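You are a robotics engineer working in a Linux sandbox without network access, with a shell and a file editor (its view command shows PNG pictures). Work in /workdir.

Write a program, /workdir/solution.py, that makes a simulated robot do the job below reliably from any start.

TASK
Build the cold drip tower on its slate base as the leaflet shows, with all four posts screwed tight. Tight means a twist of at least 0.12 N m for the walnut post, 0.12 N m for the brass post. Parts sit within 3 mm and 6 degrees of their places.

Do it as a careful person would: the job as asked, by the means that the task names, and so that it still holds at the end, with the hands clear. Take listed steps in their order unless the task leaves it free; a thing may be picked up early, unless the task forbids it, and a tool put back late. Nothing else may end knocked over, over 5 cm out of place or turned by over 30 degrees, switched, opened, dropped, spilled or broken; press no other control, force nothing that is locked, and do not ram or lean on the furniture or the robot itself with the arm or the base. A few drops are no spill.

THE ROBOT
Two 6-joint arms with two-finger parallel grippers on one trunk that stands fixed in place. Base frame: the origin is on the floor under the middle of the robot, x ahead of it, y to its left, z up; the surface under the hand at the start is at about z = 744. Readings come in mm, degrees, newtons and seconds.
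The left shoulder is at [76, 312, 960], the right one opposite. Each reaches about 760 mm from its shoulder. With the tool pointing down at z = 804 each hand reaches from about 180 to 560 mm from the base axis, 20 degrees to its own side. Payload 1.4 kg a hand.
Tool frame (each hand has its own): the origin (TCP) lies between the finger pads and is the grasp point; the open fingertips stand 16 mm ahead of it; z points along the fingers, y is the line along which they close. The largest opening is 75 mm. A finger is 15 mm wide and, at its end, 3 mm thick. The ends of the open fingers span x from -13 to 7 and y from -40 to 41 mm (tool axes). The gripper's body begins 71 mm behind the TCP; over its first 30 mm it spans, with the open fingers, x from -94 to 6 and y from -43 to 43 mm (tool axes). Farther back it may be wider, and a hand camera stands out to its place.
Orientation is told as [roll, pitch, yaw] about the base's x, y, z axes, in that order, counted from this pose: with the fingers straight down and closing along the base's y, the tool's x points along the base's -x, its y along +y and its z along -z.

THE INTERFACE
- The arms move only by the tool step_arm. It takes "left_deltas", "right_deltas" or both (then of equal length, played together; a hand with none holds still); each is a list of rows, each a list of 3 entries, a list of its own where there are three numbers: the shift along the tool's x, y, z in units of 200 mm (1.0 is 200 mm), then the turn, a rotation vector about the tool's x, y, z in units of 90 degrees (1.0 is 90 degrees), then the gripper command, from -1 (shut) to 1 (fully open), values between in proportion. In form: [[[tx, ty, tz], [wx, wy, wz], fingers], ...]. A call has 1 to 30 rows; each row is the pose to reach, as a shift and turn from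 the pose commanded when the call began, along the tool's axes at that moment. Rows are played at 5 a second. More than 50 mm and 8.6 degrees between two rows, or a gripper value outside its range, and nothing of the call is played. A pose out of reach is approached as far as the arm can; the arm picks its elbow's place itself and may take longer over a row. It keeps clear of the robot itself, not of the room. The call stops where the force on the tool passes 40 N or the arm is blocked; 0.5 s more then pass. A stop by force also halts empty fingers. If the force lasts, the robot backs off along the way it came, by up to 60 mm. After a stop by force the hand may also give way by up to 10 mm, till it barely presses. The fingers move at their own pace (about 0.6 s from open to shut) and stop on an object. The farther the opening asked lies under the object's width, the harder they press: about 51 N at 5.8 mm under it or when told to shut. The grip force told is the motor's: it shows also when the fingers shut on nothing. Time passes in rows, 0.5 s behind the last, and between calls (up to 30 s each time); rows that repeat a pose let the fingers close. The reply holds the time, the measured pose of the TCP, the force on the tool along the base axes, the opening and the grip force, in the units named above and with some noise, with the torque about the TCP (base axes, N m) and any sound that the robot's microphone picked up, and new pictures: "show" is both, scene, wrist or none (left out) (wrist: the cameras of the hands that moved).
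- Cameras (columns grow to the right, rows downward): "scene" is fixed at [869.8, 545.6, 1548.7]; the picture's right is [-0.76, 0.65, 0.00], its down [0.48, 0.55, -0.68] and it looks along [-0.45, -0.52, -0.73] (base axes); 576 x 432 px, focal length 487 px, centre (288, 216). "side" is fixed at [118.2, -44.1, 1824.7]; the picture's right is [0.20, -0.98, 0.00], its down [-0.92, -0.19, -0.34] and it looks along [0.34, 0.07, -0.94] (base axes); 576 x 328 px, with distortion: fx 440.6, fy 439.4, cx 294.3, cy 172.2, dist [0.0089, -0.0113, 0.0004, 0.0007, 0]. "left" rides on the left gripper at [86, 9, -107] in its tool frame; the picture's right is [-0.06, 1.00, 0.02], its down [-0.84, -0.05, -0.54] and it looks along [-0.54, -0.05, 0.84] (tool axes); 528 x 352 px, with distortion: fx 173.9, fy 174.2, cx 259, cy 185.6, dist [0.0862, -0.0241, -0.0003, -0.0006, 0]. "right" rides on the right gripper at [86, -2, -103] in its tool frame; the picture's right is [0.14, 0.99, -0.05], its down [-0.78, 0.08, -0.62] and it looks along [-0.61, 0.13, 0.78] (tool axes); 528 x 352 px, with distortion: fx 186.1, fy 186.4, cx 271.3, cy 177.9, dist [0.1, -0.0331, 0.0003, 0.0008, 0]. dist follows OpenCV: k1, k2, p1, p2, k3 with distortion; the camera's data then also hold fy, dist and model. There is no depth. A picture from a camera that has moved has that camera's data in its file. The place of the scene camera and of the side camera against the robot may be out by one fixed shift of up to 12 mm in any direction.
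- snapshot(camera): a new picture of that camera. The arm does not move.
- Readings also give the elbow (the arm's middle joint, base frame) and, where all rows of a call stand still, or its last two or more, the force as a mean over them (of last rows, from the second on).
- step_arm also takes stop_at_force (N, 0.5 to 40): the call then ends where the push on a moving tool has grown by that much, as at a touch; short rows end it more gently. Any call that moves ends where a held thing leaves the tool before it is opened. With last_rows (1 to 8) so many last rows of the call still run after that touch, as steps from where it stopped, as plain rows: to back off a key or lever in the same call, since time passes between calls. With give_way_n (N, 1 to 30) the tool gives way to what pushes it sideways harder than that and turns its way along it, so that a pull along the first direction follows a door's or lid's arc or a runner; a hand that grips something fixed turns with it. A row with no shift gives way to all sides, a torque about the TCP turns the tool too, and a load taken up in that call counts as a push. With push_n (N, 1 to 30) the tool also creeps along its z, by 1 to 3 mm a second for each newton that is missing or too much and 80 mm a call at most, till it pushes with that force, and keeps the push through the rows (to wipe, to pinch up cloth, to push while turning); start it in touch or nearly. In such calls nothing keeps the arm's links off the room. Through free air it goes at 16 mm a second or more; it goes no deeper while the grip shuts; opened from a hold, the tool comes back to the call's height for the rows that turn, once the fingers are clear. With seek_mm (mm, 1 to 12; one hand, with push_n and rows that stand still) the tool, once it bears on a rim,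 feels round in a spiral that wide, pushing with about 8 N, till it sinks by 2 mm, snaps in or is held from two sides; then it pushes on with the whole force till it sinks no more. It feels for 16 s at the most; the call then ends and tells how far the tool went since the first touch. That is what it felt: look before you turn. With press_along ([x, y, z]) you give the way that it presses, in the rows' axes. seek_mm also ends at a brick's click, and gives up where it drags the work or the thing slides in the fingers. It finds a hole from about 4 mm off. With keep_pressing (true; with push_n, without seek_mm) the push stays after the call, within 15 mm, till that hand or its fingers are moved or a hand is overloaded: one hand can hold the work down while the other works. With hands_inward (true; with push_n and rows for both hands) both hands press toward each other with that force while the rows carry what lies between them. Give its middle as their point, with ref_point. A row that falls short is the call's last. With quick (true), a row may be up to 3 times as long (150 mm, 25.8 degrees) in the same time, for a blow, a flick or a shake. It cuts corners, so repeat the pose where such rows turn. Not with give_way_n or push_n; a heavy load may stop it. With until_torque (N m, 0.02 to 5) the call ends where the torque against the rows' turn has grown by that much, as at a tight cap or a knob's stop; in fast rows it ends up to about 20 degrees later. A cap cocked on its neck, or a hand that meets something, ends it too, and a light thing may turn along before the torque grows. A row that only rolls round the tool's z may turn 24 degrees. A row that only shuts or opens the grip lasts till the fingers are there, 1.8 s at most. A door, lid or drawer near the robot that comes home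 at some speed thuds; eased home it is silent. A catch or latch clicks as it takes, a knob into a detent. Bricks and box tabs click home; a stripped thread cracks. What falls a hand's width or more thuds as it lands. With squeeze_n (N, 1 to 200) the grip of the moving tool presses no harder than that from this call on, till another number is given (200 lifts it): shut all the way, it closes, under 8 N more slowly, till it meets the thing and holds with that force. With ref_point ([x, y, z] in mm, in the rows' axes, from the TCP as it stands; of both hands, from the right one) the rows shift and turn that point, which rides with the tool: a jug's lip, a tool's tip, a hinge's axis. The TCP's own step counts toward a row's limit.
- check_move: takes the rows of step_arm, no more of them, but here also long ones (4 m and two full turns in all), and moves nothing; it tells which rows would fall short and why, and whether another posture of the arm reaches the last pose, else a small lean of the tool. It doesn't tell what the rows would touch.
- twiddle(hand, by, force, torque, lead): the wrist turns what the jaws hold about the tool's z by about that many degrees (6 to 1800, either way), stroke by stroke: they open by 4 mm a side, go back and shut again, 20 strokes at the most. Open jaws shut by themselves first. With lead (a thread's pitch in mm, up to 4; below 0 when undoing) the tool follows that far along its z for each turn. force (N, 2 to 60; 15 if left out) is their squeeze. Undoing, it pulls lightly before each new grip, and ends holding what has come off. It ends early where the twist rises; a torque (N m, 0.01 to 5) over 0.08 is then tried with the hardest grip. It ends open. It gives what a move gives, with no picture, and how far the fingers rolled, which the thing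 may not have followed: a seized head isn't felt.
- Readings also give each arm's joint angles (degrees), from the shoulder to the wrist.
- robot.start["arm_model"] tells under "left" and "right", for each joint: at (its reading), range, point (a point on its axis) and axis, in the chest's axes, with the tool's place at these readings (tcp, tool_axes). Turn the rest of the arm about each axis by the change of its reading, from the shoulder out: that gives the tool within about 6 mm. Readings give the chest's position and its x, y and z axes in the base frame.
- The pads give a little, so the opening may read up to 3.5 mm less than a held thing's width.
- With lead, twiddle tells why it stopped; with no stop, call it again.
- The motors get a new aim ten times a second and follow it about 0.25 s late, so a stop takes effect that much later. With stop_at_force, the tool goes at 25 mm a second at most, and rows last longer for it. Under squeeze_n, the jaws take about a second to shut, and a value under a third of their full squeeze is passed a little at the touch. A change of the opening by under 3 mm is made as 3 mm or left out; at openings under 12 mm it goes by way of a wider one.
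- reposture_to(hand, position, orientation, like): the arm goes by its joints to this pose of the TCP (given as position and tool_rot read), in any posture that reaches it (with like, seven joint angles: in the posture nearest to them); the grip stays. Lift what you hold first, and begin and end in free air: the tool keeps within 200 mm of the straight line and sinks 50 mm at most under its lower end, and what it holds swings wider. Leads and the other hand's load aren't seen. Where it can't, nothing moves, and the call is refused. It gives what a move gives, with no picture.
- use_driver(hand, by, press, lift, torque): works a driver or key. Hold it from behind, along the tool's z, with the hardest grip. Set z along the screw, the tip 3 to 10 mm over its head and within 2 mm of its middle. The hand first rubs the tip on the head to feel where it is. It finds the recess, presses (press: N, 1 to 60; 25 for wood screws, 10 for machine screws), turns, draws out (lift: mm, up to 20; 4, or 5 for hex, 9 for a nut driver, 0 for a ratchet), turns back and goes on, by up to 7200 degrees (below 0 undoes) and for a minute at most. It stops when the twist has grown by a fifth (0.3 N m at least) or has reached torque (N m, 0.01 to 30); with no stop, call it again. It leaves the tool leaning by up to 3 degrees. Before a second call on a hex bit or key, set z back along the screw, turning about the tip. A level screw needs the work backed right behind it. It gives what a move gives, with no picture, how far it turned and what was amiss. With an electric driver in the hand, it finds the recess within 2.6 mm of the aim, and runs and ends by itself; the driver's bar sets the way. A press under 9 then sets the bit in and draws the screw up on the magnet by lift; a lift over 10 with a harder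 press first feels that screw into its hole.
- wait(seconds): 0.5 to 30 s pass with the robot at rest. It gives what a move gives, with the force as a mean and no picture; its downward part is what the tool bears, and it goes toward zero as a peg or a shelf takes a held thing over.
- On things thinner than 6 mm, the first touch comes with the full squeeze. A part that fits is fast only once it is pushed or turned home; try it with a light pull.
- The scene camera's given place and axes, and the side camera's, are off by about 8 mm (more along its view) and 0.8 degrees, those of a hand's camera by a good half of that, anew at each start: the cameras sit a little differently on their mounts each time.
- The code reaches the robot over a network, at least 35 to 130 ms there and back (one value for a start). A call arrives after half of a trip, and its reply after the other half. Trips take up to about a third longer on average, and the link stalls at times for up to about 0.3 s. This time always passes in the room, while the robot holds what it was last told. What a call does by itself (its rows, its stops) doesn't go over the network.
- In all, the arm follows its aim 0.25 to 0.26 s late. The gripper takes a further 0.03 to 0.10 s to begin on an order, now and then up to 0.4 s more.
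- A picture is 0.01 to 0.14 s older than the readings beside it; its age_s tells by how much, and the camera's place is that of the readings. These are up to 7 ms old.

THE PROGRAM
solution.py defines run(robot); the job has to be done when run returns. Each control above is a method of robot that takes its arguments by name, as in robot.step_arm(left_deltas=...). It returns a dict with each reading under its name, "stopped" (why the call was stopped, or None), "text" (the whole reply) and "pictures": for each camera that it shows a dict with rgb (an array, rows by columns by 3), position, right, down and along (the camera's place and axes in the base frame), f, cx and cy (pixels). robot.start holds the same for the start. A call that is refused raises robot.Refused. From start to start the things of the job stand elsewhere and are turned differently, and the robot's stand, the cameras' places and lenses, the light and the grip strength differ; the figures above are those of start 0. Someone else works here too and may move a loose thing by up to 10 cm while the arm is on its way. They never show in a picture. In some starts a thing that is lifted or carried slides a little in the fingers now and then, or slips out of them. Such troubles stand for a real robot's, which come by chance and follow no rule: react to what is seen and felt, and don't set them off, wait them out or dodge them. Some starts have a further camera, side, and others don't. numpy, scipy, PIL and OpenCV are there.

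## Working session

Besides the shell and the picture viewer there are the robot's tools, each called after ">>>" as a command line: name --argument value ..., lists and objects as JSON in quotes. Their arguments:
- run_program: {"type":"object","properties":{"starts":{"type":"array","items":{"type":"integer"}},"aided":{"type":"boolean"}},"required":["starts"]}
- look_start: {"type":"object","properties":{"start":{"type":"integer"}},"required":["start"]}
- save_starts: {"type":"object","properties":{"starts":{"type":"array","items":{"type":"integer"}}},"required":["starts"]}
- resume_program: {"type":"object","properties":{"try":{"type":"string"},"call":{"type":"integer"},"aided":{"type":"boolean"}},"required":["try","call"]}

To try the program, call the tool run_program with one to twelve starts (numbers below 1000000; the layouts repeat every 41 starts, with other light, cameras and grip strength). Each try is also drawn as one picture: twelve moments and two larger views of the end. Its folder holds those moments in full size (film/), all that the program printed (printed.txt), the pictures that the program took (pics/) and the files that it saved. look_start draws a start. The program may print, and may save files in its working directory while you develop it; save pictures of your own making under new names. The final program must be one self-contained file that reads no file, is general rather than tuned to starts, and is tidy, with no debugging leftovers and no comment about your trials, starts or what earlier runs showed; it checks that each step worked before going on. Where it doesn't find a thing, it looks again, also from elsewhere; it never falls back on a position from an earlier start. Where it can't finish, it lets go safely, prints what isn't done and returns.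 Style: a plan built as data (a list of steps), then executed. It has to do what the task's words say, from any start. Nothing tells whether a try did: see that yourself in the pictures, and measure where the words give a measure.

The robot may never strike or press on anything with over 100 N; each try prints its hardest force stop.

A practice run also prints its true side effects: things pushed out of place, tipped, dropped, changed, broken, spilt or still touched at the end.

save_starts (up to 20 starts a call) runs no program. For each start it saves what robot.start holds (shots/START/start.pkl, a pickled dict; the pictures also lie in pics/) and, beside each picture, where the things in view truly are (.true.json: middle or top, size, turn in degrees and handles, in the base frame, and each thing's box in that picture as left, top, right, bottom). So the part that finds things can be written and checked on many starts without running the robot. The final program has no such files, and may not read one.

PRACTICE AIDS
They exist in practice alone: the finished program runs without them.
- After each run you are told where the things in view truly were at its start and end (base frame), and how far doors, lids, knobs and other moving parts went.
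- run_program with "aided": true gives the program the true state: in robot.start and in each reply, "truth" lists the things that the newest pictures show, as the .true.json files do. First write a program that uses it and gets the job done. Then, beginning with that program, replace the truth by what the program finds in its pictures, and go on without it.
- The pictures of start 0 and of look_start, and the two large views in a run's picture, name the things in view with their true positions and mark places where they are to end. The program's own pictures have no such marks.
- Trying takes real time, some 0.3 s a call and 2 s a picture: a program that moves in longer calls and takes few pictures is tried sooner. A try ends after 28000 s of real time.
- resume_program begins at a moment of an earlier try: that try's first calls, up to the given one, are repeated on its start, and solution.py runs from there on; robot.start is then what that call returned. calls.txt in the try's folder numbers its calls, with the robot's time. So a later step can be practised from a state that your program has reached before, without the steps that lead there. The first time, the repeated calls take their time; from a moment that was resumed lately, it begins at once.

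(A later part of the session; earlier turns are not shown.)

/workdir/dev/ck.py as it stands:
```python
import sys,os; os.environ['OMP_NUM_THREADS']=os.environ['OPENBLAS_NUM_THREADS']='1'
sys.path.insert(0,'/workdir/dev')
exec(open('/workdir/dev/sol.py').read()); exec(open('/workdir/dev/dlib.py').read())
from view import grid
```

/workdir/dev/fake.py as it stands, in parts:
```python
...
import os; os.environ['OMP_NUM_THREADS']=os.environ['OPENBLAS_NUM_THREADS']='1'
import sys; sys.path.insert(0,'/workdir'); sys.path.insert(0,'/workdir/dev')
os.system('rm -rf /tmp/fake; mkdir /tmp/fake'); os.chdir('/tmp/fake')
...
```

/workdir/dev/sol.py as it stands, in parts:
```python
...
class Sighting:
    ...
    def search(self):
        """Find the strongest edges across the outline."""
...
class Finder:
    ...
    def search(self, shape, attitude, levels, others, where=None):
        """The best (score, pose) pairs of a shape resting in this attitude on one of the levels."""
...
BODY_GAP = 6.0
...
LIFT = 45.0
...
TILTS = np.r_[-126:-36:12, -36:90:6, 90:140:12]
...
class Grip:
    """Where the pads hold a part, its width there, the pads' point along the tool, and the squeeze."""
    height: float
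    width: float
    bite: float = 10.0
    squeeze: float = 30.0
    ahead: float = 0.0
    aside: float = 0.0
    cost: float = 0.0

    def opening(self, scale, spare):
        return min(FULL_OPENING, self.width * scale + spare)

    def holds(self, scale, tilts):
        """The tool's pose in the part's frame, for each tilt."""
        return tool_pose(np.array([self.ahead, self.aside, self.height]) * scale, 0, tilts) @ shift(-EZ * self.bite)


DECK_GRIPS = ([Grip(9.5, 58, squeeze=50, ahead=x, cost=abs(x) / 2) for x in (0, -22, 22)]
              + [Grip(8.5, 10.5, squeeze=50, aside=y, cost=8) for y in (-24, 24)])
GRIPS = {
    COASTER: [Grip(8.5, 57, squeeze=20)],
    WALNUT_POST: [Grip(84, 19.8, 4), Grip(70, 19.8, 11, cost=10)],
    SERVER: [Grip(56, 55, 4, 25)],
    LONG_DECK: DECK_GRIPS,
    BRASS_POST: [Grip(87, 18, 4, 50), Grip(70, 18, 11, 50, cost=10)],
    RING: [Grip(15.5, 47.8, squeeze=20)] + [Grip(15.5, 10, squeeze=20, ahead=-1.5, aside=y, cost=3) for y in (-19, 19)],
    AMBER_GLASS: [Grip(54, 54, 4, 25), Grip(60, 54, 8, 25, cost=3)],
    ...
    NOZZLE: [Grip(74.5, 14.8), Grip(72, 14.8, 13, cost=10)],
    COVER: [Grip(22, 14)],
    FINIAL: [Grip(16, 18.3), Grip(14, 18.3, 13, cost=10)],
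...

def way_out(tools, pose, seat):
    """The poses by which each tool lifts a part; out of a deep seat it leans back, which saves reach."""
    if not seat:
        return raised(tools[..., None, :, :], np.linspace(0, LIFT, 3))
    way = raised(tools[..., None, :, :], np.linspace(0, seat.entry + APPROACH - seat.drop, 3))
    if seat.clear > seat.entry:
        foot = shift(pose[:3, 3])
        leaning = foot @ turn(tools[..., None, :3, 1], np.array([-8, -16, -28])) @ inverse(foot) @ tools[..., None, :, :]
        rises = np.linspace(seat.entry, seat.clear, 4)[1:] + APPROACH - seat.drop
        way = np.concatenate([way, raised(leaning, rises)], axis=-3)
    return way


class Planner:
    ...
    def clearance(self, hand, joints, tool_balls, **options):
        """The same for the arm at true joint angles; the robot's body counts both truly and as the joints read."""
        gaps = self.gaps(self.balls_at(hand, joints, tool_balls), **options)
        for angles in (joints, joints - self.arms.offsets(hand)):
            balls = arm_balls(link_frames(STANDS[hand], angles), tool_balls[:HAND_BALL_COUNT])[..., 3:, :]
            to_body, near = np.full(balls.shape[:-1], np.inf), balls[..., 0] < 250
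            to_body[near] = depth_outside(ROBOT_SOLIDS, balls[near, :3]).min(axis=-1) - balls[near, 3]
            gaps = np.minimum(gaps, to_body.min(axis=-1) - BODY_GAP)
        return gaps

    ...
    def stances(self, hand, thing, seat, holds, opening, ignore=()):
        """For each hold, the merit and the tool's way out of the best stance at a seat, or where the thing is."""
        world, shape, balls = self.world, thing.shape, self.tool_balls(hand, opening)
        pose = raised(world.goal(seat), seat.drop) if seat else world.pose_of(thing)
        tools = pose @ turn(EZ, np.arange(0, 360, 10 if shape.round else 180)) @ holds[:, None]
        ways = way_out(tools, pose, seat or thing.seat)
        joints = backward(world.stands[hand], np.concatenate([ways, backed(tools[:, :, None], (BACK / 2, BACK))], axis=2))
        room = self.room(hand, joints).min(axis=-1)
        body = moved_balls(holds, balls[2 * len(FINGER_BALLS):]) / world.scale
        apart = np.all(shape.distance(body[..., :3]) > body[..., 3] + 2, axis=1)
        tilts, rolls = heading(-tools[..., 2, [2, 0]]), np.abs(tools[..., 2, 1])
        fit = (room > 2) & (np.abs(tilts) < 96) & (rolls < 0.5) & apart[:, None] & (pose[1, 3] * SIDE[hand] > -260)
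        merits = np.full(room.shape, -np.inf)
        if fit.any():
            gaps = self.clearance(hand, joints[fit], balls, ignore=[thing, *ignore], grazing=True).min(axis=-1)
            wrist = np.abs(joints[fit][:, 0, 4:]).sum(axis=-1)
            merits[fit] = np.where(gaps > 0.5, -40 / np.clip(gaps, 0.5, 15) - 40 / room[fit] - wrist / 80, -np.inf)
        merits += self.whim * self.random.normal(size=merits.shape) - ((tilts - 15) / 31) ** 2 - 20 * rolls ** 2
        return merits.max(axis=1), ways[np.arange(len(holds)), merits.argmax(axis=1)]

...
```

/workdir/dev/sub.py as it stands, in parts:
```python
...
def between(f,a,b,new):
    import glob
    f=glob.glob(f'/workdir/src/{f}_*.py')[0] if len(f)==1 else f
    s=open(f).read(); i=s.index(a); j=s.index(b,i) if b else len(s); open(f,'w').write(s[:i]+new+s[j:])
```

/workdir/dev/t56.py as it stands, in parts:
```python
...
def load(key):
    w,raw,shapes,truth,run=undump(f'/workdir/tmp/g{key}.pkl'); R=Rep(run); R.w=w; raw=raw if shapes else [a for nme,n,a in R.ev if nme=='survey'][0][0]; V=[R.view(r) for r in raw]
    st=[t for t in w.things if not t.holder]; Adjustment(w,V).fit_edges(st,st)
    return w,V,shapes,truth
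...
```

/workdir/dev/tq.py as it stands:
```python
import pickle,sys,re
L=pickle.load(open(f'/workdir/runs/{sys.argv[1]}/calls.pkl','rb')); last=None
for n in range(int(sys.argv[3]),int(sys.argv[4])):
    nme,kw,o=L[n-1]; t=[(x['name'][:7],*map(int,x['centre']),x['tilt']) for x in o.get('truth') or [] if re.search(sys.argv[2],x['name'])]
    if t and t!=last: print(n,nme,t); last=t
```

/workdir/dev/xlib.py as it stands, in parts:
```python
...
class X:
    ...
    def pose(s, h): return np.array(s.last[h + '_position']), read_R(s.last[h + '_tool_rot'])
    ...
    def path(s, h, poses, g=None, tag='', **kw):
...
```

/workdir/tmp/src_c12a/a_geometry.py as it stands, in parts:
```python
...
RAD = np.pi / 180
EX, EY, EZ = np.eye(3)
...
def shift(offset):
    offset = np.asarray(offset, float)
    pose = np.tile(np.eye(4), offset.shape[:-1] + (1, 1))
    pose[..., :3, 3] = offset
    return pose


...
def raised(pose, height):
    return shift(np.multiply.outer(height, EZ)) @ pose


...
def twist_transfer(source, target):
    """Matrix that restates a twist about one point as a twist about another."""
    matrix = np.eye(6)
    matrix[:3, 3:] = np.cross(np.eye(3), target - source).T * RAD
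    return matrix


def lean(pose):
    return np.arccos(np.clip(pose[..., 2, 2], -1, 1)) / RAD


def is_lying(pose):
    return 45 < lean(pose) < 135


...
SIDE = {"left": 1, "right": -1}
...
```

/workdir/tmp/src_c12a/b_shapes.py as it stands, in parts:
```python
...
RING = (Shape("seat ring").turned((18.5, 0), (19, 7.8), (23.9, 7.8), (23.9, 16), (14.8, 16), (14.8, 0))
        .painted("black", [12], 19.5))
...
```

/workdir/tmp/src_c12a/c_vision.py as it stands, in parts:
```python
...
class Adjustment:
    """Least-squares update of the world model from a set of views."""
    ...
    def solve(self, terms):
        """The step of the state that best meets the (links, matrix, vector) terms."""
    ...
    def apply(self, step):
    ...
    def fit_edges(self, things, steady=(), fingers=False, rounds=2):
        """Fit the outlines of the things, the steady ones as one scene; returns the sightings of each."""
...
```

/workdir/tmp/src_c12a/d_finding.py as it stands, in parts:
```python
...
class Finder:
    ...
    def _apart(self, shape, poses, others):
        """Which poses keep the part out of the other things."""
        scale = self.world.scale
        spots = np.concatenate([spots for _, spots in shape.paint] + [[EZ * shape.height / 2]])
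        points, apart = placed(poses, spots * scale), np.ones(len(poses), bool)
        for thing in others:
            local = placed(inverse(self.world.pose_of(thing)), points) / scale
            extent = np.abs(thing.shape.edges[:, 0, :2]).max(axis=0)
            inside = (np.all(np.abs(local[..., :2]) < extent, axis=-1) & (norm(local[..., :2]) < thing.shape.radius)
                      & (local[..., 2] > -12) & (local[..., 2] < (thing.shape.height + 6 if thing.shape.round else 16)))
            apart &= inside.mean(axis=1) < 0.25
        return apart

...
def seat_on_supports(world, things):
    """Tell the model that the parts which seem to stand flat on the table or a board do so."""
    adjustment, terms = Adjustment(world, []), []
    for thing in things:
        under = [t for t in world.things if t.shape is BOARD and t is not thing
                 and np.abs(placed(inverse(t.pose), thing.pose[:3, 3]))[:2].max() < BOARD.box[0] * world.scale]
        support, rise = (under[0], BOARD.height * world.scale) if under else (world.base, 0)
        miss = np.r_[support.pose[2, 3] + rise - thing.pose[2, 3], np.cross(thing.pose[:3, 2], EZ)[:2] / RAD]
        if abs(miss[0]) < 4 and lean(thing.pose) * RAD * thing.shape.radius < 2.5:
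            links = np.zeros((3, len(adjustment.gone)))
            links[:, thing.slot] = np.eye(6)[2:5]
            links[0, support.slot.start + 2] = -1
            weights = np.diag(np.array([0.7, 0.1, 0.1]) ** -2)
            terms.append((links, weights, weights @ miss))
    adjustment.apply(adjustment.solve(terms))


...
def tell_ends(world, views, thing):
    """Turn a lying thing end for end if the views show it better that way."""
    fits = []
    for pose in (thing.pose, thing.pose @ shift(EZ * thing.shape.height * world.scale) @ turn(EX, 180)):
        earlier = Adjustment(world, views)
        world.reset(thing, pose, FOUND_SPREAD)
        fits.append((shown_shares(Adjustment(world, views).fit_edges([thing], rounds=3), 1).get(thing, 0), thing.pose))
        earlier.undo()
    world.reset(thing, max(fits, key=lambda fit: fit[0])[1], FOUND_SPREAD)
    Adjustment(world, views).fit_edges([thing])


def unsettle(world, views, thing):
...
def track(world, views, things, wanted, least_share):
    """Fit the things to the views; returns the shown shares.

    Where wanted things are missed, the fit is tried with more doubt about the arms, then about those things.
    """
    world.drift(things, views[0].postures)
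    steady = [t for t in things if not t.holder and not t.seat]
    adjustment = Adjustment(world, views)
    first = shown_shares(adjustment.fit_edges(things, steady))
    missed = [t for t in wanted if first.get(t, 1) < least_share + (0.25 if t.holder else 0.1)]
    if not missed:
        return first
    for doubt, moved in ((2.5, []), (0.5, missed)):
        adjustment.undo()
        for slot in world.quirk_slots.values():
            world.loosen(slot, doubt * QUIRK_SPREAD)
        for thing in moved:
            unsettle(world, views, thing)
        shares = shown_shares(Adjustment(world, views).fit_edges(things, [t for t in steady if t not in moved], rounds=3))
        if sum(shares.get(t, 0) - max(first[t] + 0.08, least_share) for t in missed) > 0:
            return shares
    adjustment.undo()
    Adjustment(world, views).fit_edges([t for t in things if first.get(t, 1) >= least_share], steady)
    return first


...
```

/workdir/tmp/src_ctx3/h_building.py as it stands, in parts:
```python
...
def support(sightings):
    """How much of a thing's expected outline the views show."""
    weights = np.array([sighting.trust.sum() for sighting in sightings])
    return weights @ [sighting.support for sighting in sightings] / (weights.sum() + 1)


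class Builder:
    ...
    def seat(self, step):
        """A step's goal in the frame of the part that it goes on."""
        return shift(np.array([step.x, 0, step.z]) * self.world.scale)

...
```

```bash
cd /workdir && python3 - <<'E'
import sys; sys.path.insert(0,'/workdir/dev'); from sub import *
sub('f','''"""Where the pads hold a part, its width there, the pads' point along the tool, and the squeeze."""''','''"""Where the pads hold a part, its width there, the pads' point along the tool, the squeeze and the usable tilts."""''')
sub('f',"    cost: float = 0.0\n","    cost: float = 0.0\n    tilts: range = range(-90, 140)\n")
sub('f',"aside=y, cost=8)","aside=y, cost=8, tilts=range(0, 50))")
sub('f',"""    RING: [Grip(15.5, 47.8, squeeze=20)] + [Grip(15.5, 10, squeeze=20, ahead=-1.5, aside=y, cost=3) for y in (-19, 19)],""",
"""    RING: ([Grip(15.5, 47.8, squeeze=20)]
           + [Grip(15.5, 10, squeeze=20, ahead=-1.5, aside=y, cost=3, tilts=range(-12, 50)) for y in (-19, 19)]),""")
sub('f',"COVER: [Grip(22, 14)],","COVER: [Grip(22, 14, tilts=range(-42, 91))],")
sub('f',"""        scale = self.world.scale
        found = [self.stances(hand, thing, place, grip.holds(scale, TILTS), grip.opening(scale, spare), ignore)
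                 for hand, grip in product(SIDE, GRIPS[thing.shape])]
        return [np.array(column) for column in zip(*found)]""","""        scale, found = self.world.scale, []
        for hand, grip in product(SIDE, GRIPS[thing.shape]):
            merits, ways = self.stances(hand, thing, place, grip.holds(scale, TILTS), grip.opening(scale, spare), ignore)
            found.append((np.where(np.isin(TILTS, grip.tilts), merits, -np.inf), ways))
        return [np.array(column) for column in zip(*found)]""")
sub('f','''def way_out(tools, pose, seat):
    """The poses by which each tool lifts a part; out of a deep seat it leans back, which saves reach."""
    if not seat:
        return raised(tools[..., None, :, :], np.linspace(0, LIFT, 3))
''','''def way_out(tools, shape, pose, seat):
    """The poses by which each tool lifts a part: away from the robot's body, or leaning back out of a deep seat."""
    if not seat:
        outward = np.maximum(-tools[..., :1, 2:3], 0) * (not shape.slender)
        return shift((EZ + outward * EX) * np.linspace(0, LIFT, 3)[:, None]) @ tools[..., None, :, :]
''')
sub('f',"way_out(tools, pose, seat or thing.seat)","way_out(tools, shape, pose, seat or thing.seat)")
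sub('f',"to_body.min(axis=-1) - BODY_GAP)","to_body.min(axis=-1) - BODY_GAP + self.whim)")
sub('d','''    """Tell the model that the parts which seem to stand flat on the table or a board do so."""''','''    """Tell the model that the parts which seem to stand or lie flat on the table or a board do so."""''')
between('d',"        miss = np.r_[support.pose[2, 3] + rise","    adjustment.apply(adjustment.solve(terms))",'''        shape, axis, lying = thing.shape, thing.pose[:3, 2], is_lying(thing.pose)
        lever = lying * world.scale * (axis * shape.height / 2 - EZ * shape.radius)
        miss = np.r_[support.pose[2, 3] + rise - thing.pose[2, 3] - lever[2], np.cross(axis, EZ)[:2] / RAD]
        if abs(miss[0]) < 4 + 2 * lying and (lying or lean(thing.pose) * RAD * shape.radius < 2.5):
            links = np.zeros((3, len(adjustment.gone)))
            links[:, thing.slot] = twist_transfer(np.zeros(3), lever)[2:5]
            links[0, support.slot.start + 2] = -1
            weights = np.diag(np.array((1, np.inf, np.inf) if lying else (0.7, 0.1, 0.1)) ** -2)
            terms.append((links, weights, weights @ miss))
''')
sub('d',"    Adjustment(world, views).fit_edges([thing])\n","    Adjustment(world, views).fit_edges([thing])\n    seat_on_supports(world, [thing])\n")
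sub('d',"max(first[t] + 0.08, least_share) for t in missed","max(first[t] + 0.08, least_share + (0.1 if t.holder else 0)) for t in missed")
E
sed -n '/^def seat_on_supports/,/^def find_parts/p' src/d_finding.py; grep -n "def twist_transfer" -A8 src/a_geometry.py; grep -n "def is_lying" -A3 src/*.py; sed -n 154,158p src/b_shapes.py; grep -n "def thing_links" -B7 -A6 src/c_vision.py; grep -hE "plan .*tilt -(9|1[0-9])[0-9] " runs/02[0-6]*/say.txt | grep -v inf | cut -c1-120 | head; bash dev/lg.sh 026_start269 1686 1720 | cut -c1-120; python3 dev/tq.py 026_start269 'ring' 1686 1720
```

```text
def seat_on_supports(world, things):
    """Tell the model that the parts which seem to stand or lie flat on the table or a board do so."""
    adjustment, terms = Adjustment(world, []), []
    for thing in things:
        under = [t for t in world.things if t.shape is BOARD and t is not thing
                 and np.abs(placed(inverse(t.pose), thing.pose[:3, 3]))[:2].max() < BOARD.box[0] * world.scale]
        support, rise = (under[0], BOARD.height * world.scale) if under else (world.base, 0)
        shape, axis, lying = thing.shape, thing.pose[:3, 2], is_lying(thing.pose)
        lever = lying * world.scale * (axis * shape.height / 2 - EZ * shape.radius)
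        miss = np.r_[support.pose[2, 3] + rise - thing.pose[2, 3] - lever[2], np.cross(axis, EZ)[:2] / RAD]
        if abs(miss[0]) < 4 + 2 * lying and (lying or lean(thing.pose) * RAD * shape.radius < 2.5):
            links = np.zeros((3, len(adjustment.gone)))
            links[:, thing.slot] = twist_transfer(np.zeros(3), lever)[2:5]
            links[0, support.slot.start + 2] = -1
            weights = np.diag(np.array((1, np.inf, np.inf) if lying else (0.7, 0.1, 0.1)) ** -2)
            terms.append((links, weights, weights @ miss))
    adjustment.apply(adjustment.solve(terms))


def find_parts(finder, shapes, where=None):
96:def twist_transfer(source, target):
97-    """Matrix that restates a twist about one point as a twist about another."""
98-    matrix = np.eye(6)
99-    matrix[:3, 3:] = np.cross(np.eye(3), target - source).T * RAD
100-    return matrix
101-
102-
103-def lean(pose):
104-    return np.arccos(np.clip(pose[..., 2, 2], -1, 1)) / RAD
src/a_geometry.py:107:def is_lying(pose):
src/a_geometry.py-108-    return 45 < lean(pose) < 135
src/a_geometry.py-109-
src/a_geometry.py-110-

    @property
    def slender(self):
        return self.height > 2.2 * self.radius

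407-
408-    def rider_links(self, tool, pose, slot):
409-        """The same for something whose pose is kept in the tool's frame."""
410-        links = np.zeros((6, len(self.gone)))
411-        links[:, slot] = twist_transfer((tool @ pose)[:3, 3], np.zeros(3)) @ np.kron(np.eye(2), tool[:3, :3])
412-        return links
413-
414:    def thing_links(self, thing, postures):
415-        links = self.rider_links(self.world.carrier(thing, postures), thing.pose, thing.slot)
416-        if thing.holder:
417-            return links + self.tool_links(thing.holder, postures[thing.holder])
418-        return links + self.thing_links(thing.parent, postures) if thing.parent else links
419-
420-    def mount_links(self, view):
[1770 2521s]  plan brass_finial [481. 448. 755.] lean 93 left tilt -90 grip 0 merit -36.2 RELAY
[1823 2634s]  plan brass_finial [480. 447. 755.] lean 93 left tilt -90 grip 0 merit -33.7 RELAY
[1939 2854s]  plan brass_finial [482. 446. 756.] lean 92 left tilt -90 grip 0 merit -27.3 RELAY
[920 1301s]  plan brass_post [ 276. -321.  755.] lean 90 right tilt -102 grip 1 merit -84.3 RELAY
[1995 2873s]  plan drip_nozzle [ 317. -425.  775.] lean 106 right tilt -102 grip 0 merit -37.9 RELAY
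[2017 2926s]  plan drip_nozzle [ 318. -426.  775.] lean 106 right tilt -102 grip 0 merit -40.1 RELAY
[2045 2992s]  plan drip_nozzle [ 318. -424.  772.] lean 106 right tilt -90 grip 1 merit -44.1 RELAY
[2076 3055s]  plan drip_nozzle [ 320. -425.  773.] lean 105 right tilt -90 grip 0 merit -36.2 RELAY
[2100 3111s]  plan drip_nozzle [ 320. -424.  772.] lean 105 right tilt -102 grip 0 merit -33.8 RELAY
[2139 3203s]  plan drip_nozzle [ 320. -425.  776.] lean 107 right tilt -90 grip 0 merit -30.2 RELAY
1686 follow l 10 [-1. -2.7 -0.8 -0. 0.1 -0.2] tz -0.03
1687 obs l seat_ring=0.78 upd [-0.8 -0.1 0.4 -0.1 0.8 0. ]
1689 travel r 1 [ 376. -58. 1043.] [ 0.1 -0.7 0.8 0.4 -0.1 0. ]
1690 obs r short_deck=0.87 upd [0.7 0.3 0.4 0.1 0.2 0.3]
1692 travel l 2 [ 414. 86. 1029.] [-1. 0.4 -5.3 0.6 0.7 -0.2]
1694 obs lr seat_ring=0.40 short_deck=0.87 upd [ 0. -0. 0. 0. 0. -0.]
1696 settle l [-0.5 -1.5 -0.3 0.2 -0.1 -0.2]
1698 obs lr seat_ring=0.46 short_deck=0.84 upd [-0. 0. 0. 0. 0. -0.]
1700 settle l [-1. -1.1 -2. 0.1 0.2 -0.2]
1702 travel r 2 [ 529. -49. 1066.] [-3.5 1.5 -0.9 -0.1 0.1 0.2]
1704 obs lr seat_ring=0.21 short_deck=0.88 upd [-0. 0. 0. 0. 0. -0.]
1704 FAILED the seat ring is not seen where it should be in carry_out>bring>put>enter>look>expect
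1706 grip l 0 {} -> 46.6 15.8
1708 follow l 8 [-1.1 -0.7 -0.9 0.2 0.2 -0.1] tz -0.02
1710 travel r 2 [ 352. 9. 1028.] [-0.6 0.6 2.9 0.2 -0.6 -0.4]
1711 obs r short_deck=0.68 upd [-0. 0. 0. 0.1 -0. 0. ]
1713 travel l 1 [ 415. 86. 1035.] [-0.4 -2.6 0.2 0.3 -0.3 -0.2]
1715 obs lr seat_ring=0.25 short_deck=0.82 upd [ 0.1 0. -0.1 -0. -0. 0. ]
1715 FAILED the seat ring is not seen where it should be in carry_out>bring>put>look>expect
1717 grip l 0 {} -> 46.6 16.7
1717 SETDOWN
1719 travel r 1 [ 274. -154. 870.] [-0.5 1.1 0.8 0.1 -0.3 0.4]
1720 obs r slate_base=0.64 upd [ 0.1 0.5 0. -0. 0. 0.2]
1686 step_arm [('black s', 233, 344, 798, 1), ('black s', 417, 79, 876, 0)]
1692 step_arm [('black s', 414, 82, 1012, 1), ('black s', 417, 79, 876, 0)]
1696 step_arm [('black s', 412, 80, 1014, 1), ('black s', 417, 79, 876, 0)]
1700 step_arm [('black s', 411, 79, 1007, 1), ('black s', 417, 79, 876, 0)]
1708 step_arm [('black s', 410, 79, 1052, 1), ('black s', 417, 79, 876, 0)]
1709 check_move [('black s', 410, 79, 1051, 1), ('black s', 417, 79, 876, 0)]
1713 step_arm [('black s', 413, 79, 1017, 1), ('black s', 417, 79, 876, 0)]
```

```bash
cd /workdir && sed -i 's/tilts: range = range(-90, 140)/tilts: range = range(-180, 180)/' src/f_planning.py && cd runs/026_start269; python3 -c "
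import cv2,numpy as np
I=[[cv2.imread(f'o{n}{h}.jpg')[330:830,500:1200] for h in 'lr'] for n in (1698,1704,1715)]
cv2.imwrite('/workdir/tmp/a.png',np.vstack([np.hstack(r) for r in I]))"
```

```text
(no output)
```

View /workdir/tmp/a.png

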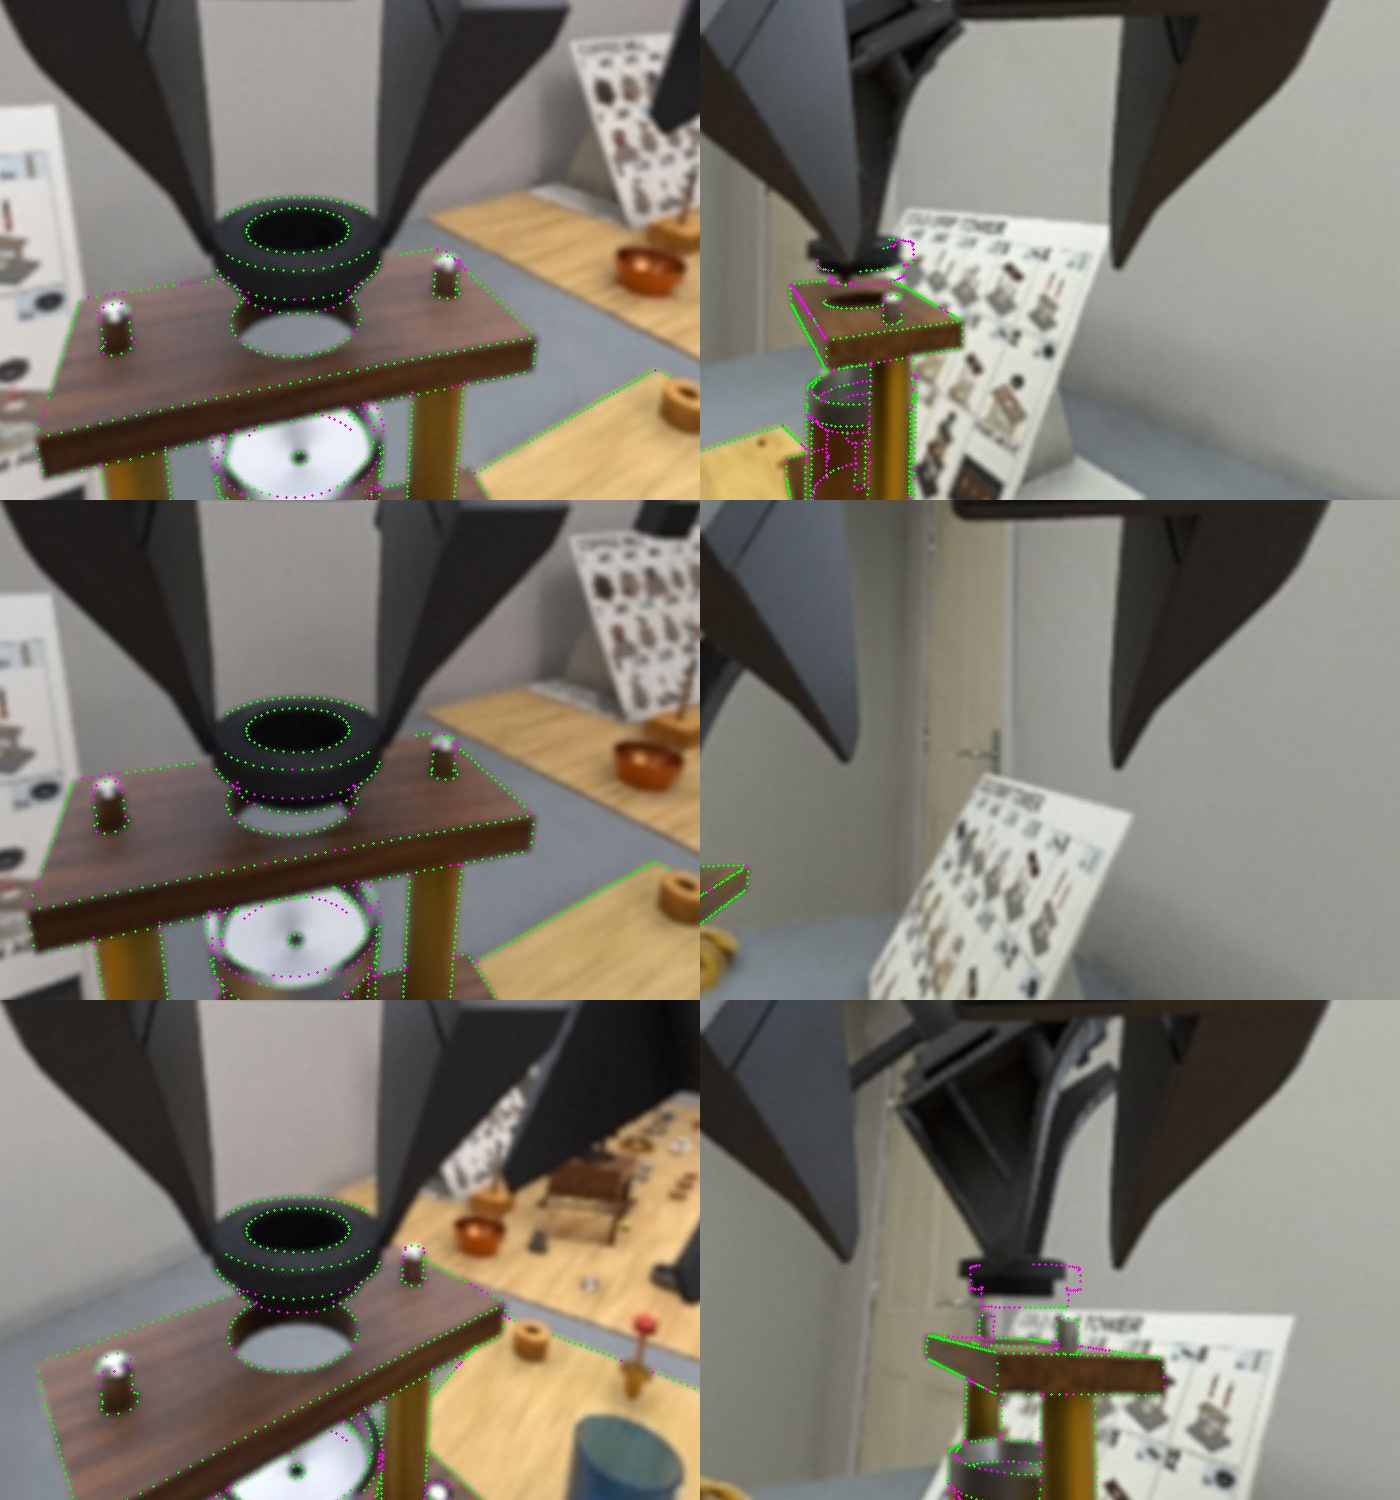

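```bash
cd /workdir && python3 - <<'E'
import pickle,glob,re,os,numpy as np
for d in sorted(glob.glob('runs/02[46]*')):
    S=pickle.load(open(d+'/start.pkl','rb')); t=open(d+'/say.txt').read(); s=float(re.findall(r' s (\d\.\d+)',t)[-1])
    W=[]
    for blk in t.split('] STEP ')[1:]:
        if 'ring' in blk.split('\n')[0]: W.append([round(float(x)/s,1) for x in re.findall(r"squeeze_n': 20} -> (\S+)",blk)])
    print(d[-3:],s,[(x['name'][:7],[round(v/s,1) for v in x['size'][::2]]) for x in S['truth'] if re.search('ring|base',x['name'])],W)
E
```

```text
168 0.917 [('slate t', [191.9, 31.6]), ('black s', [49.1, 16.4]), ('black s', [49.1, 16.4])] []
171 1.074 [('slate t', [189.9, 30.7]), ('black s', [48.4, 15.8]), ('black s', [48.4, 15.8])] [[10.8, 10.3], [10.3]]
173 0.958 [('slate t', [192.1, 31.3]), ('black s', [49.1, 16.7]), ('black s', [49.1, 16.7])] []
177 0.968 [('slate t', [191.1, 31.0]), ('black s', [48.6, 16.5]), ('black s', [48.6, 16.5])] [[10.0], [46.9]]
189 0.987 [('slate t', [190.5, 31.4]), ('black s', [47.6, 16.2]), ('black s', [47.6, 16.2])] [[10.6], [46.0]]
191 1.062 [('slate t', [190.2, 31.1]), ('black s', [48.0, 16.0]), ('black s', [48.0, 16.0])] [[10.2, 9.9], [46.9]]
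193 1.003 [('slate t', [191.4, 30.9]), ('black s', [47.9, 16.0]), ('black s', [47.9, 16.0])] [[46.1], [47.3]]
196 0.99 [('slate t', [189.9, 31.3]), ('black s', [48.5, 16.2]), ('black s', [48.5, 16.2])] [[10.2], [10.4]]
200 0.922 [('slate t', [192.0, 31.5]), ('black s', [48.8, 16.3]), ('black s', [48.8, 16.3])] [[46.5], [47.2]]
204 1.071 [('slate t', [190.5, 30.8]), ('black s', [47.6, 15.9]), ('black s', [47.6, 15.9])] [[10.8], [46.5]]
250 0.924 [('slate t', [190.5, 31.4]), ('black s', [48.7, 16.2]), ('black s', [48.7, 16.2])] [[11.3], [45.9]]
255 0.964 [('slate t', [190.9, 31.1]), ('black s', [48.8, 16.6]), ('black s', [48.8, 16.6])] [[10.6], [46.9]]
256 0.925 [('slate t', [190.3, 31.4]), ('black s', [47.6, 16.2]), ('black s', [47.6, 16.2])] [[10.4], [45.9]]
260 1.023 [('slate t', [190.6, 31.3]), ('black s', [47.9, 15.6]), ('black s', [47.9, 15.6])] [[10.8], [47.4]]
266 1.05 [('slate t', [191.4, 31.4]), ('black s', [48.6, 16.2]), ('black s', [48.6, 16.2])] [[9.7], [47.4]]
269 1.007 [('slate t', [190.7, 30.8]), ('black s', [48.7, 15.9]), ('black s', [48.7, 15.9])] [[10.3], [46.3, 46.0]]
276 1.039 [('slate t', [190.6, 30.8]), ('black s', [48.1, 16.4]), ('black s', [48.1, 16.4])] [[10.0], []]
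283 1.015 [('slate t', [191.1, 31.5]), ('black s', [48.3, 15.8]), ('black s', [48.3, 15.8])] [[10.5], [45.9]]
284 1.016 [('slate t', [190.9, 31.5]), ('black s', [48.2, 15.7]), ('black s', [48.2, 15.7])] [[10.4], [47.1]]
285 1.034 [('slate t', [189.6, 30.9]), ('black s', [48.4, 16.4]), ('black s', [48.4, 16.4])] [[9.8], [46.8]]
```

```bash
cd /workdir && cat dev/cache.py dev/t55.py; ls dev/*.py | tr '\n' ' '; ls -la tmp/*.pkl | tail -20; cat dev/rp.py 2>/dev/null | head -70
```

```text
"""cache.py RUN n... : states before these tracks"""
from est import *
R=Rep(sys.argv[1]); N=[int(a) for a in sys.argv[2:]]; now=[0]
ns=iter([n for name,n,a in R.ev if name=='track'])
import est
old=est.track
def tr(*a):
    n=next(ns)
    if n in N: dump(a,f'/workdir/tmp/k{sys.argv[1].split("start")[1]}_{n}.pkl')
    return old(*a)
est.track=tr
for _ in R.play(max(N)+.5): pass
"""t55.py shape half zoom key... : state and zoomed overlay"""
from ck import *
ims=[]; H=int(sys.argv[2]); Z=int(sys.argv[3])
exec(os.environ.get('X',''))
for k in sys.argv[4:]:
    a=undump(f'/workdir/tmp/k{k}.pkl'); w,V=a[:2]; r=track(*a)
    print(k,round(w.scale,3),' '.join(f'{nm(t)[:9]}{twist_between(t.home,t.pose)[:3].round(1)}{r.get(t,0):.2f}' for t in w.things if t.parent and t.shape in (LONG_DECK,RING,AMBER_GLASS,SPREADER,FILTER,BLUE_GLASS)))
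    t=([t for t in a[3]+a[2] if t.shape.name==sys.argv[1]])[0]
    for v in V:
        c=v.project(placed(w.pose_of(t,v.postures),EZ*t.shape.height/2))[0].round()
        im=cv2.resize(cv2.getRectSubPix(v.rgb,(2*H+1,2*H+1),tuple(map(float,c))),None,fx=Z,fy=Z,interpolation=cv2.INTER_CUBIC)
        for u in set(a[3]+[t]):
            for s in LAST['S'].get(u,[]):
                if s.view is v:
                    for p,q in zip(s.pixels+s.normals*s.moved[:,None],s._matches(s.moved,.8).max(1)):
                        cv2.circle(im,tuple(np.rint((p-c+H+.5)*Z-.5).astype(int).tolist()),1,((0,255,0) if u is t else (0,255,255)) if q>.3 else (255,0,255),-1)
        im=im[::-1,::-1].copy(); cv2.putText(im,f'{k}{v.hand[0]}',(3,14),0,.5,(255,0,0)); ims.append(im)
grid(ims,3,'/workdir/tmp/a.png')
dev/a3.py dev/boxpnp.py dev/build.py dev/cache.py dev/cachef.py dev/calls.py dev/ck.py dev/crop.py dev/dlib.py dev/e1.py dev/e2.py dev/e3.py dev/e4.py dev/e5.py dev/est.py dev/evt.py dev/fake.py dev/fitfinger.py dev/fitk.py dev/lim.py dev/mont.py dev/off.py dev/plot.py dev/rec.py dev/rect.py dev/sba.py dev/sol.py dev/sub.py dev/t1.py dev/t10.py dev/t11.py dev/t12.py dev/t13.py dev/t14.py dev/t15.py dev/t16.py dev/t17.py dev/t18.py dev/t19.py dev/t2.py dev/t20.py dev/t21.py dev/t22.py dev/t23.py dev/t24.py dev/t25.py dev/t26.py dev/t27.py dev/t28.py dev/t29.py dev/t3.py dev/t30.py dev/t31.py dev/t32.py dev/t33.py dev/t34.py dev/t35.py dev/t36.py dev/t37.py dev/t38.py dev/t39.py dev/t4.py dev/t40.py dev/t41.py dev/t42.py dev/t43.py dev/t44.py dev/t45.py dev/t46.py dev/t47.py dev/t48.py dev/t5.py dev/t50.py dev/t51.py dev/t52.py dev/t53.py dev/t54.py dev/t55.py dev/t56.py dev/t57.py dev/t58.py dev/t59.py dev/t6.py dev/t60.py dev/t61.py dev/t62.py dev/t63.py dev/t64.py dev/t65.py dev/t66.py dev/t67.py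 dev/t68.py dev/t69.py dev/t7.py dev/t70.py dev/t71.py dev/t72.py dev/t73.py dev/t74.py dev/t75.py dev/t76.py dev/t77.py dev/t8.py dev/t9.py dev/tq.py dev/tr.py dev/tru.py dev/view.py dev/x1.py dev/x2.py dev/x3.py dev/x4.py dev/x5.py dev/xlib.py -rw-r--r-- 1 agent agent  20375975 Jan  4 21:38 tmp/sv_024_start191.pkl
-rw-r--r-- 1 agent agent  20357571 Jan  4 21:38 tmp/sv_024_start193.pkl
-rw-r--r-- 1 agent agent  20364740 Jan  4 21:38 tmp/sv_024_start196.pkl
-rw-r--r-- 1 agent agent  20379415 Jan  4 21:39 tmp/sv_024_start200.pkl
-rw-r--r-- 1 agent agent  20365943 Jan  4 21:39 tmp/sv_024_start204.pkl
-rw-r--r-- 1 agent agent    945182 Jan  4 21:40 tmp/tints.pkl
-rw-r--r-- 1 agent agent 166744284 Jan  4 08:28 tmp/w009.pkl
-rw-r--r-- 1 agent agent 166759871 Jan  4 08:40 tmp/w009_start82.pkl
-rw-r--r-- 1 agent agent  77449284 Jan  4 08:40 tmp/w010_start41.pkl
-rw-r--r-- 1 agent agent  77449284 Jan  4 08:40 tmp/w010_start43.pkl
-rw-r--r-- 1 agent agent  77449284 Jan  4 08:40 tmp/w010_start47.pkl
-rw-r--r-- 1 agent agent  77449284 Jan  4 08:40 tmp/w010_start49.pkl
-rw-r--r-- 1 agent agent  77449284 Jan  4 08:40 tmp/w010_start52.pkl
-rw-r--r-- 1 agent agent  77449284 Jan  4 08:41 tmp/w010_start56.pkl
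-rw-r--r-- 1 agent agent  77449284 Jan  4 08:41 tmp/w010_start58.pkl
-rw-r--r-- 1 agent agent  77449284 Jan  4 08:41 tmp/w010_start69.pkl
-rw-r--r-- 1 agent agent  77449284 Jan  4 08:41 tmp/w010_start72.pkl
-rw-r--r-- 1 agent agent  77449284 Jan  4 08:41 tmp/w010_start74.pkl
-rw-r--r-- 1 agent agent  77449284 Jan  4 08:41 tmp/w010_start76.pkl
-rw-r--r-- 1 agent agent  77449284 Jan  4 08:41 tmp/w010_start81.pkl
```

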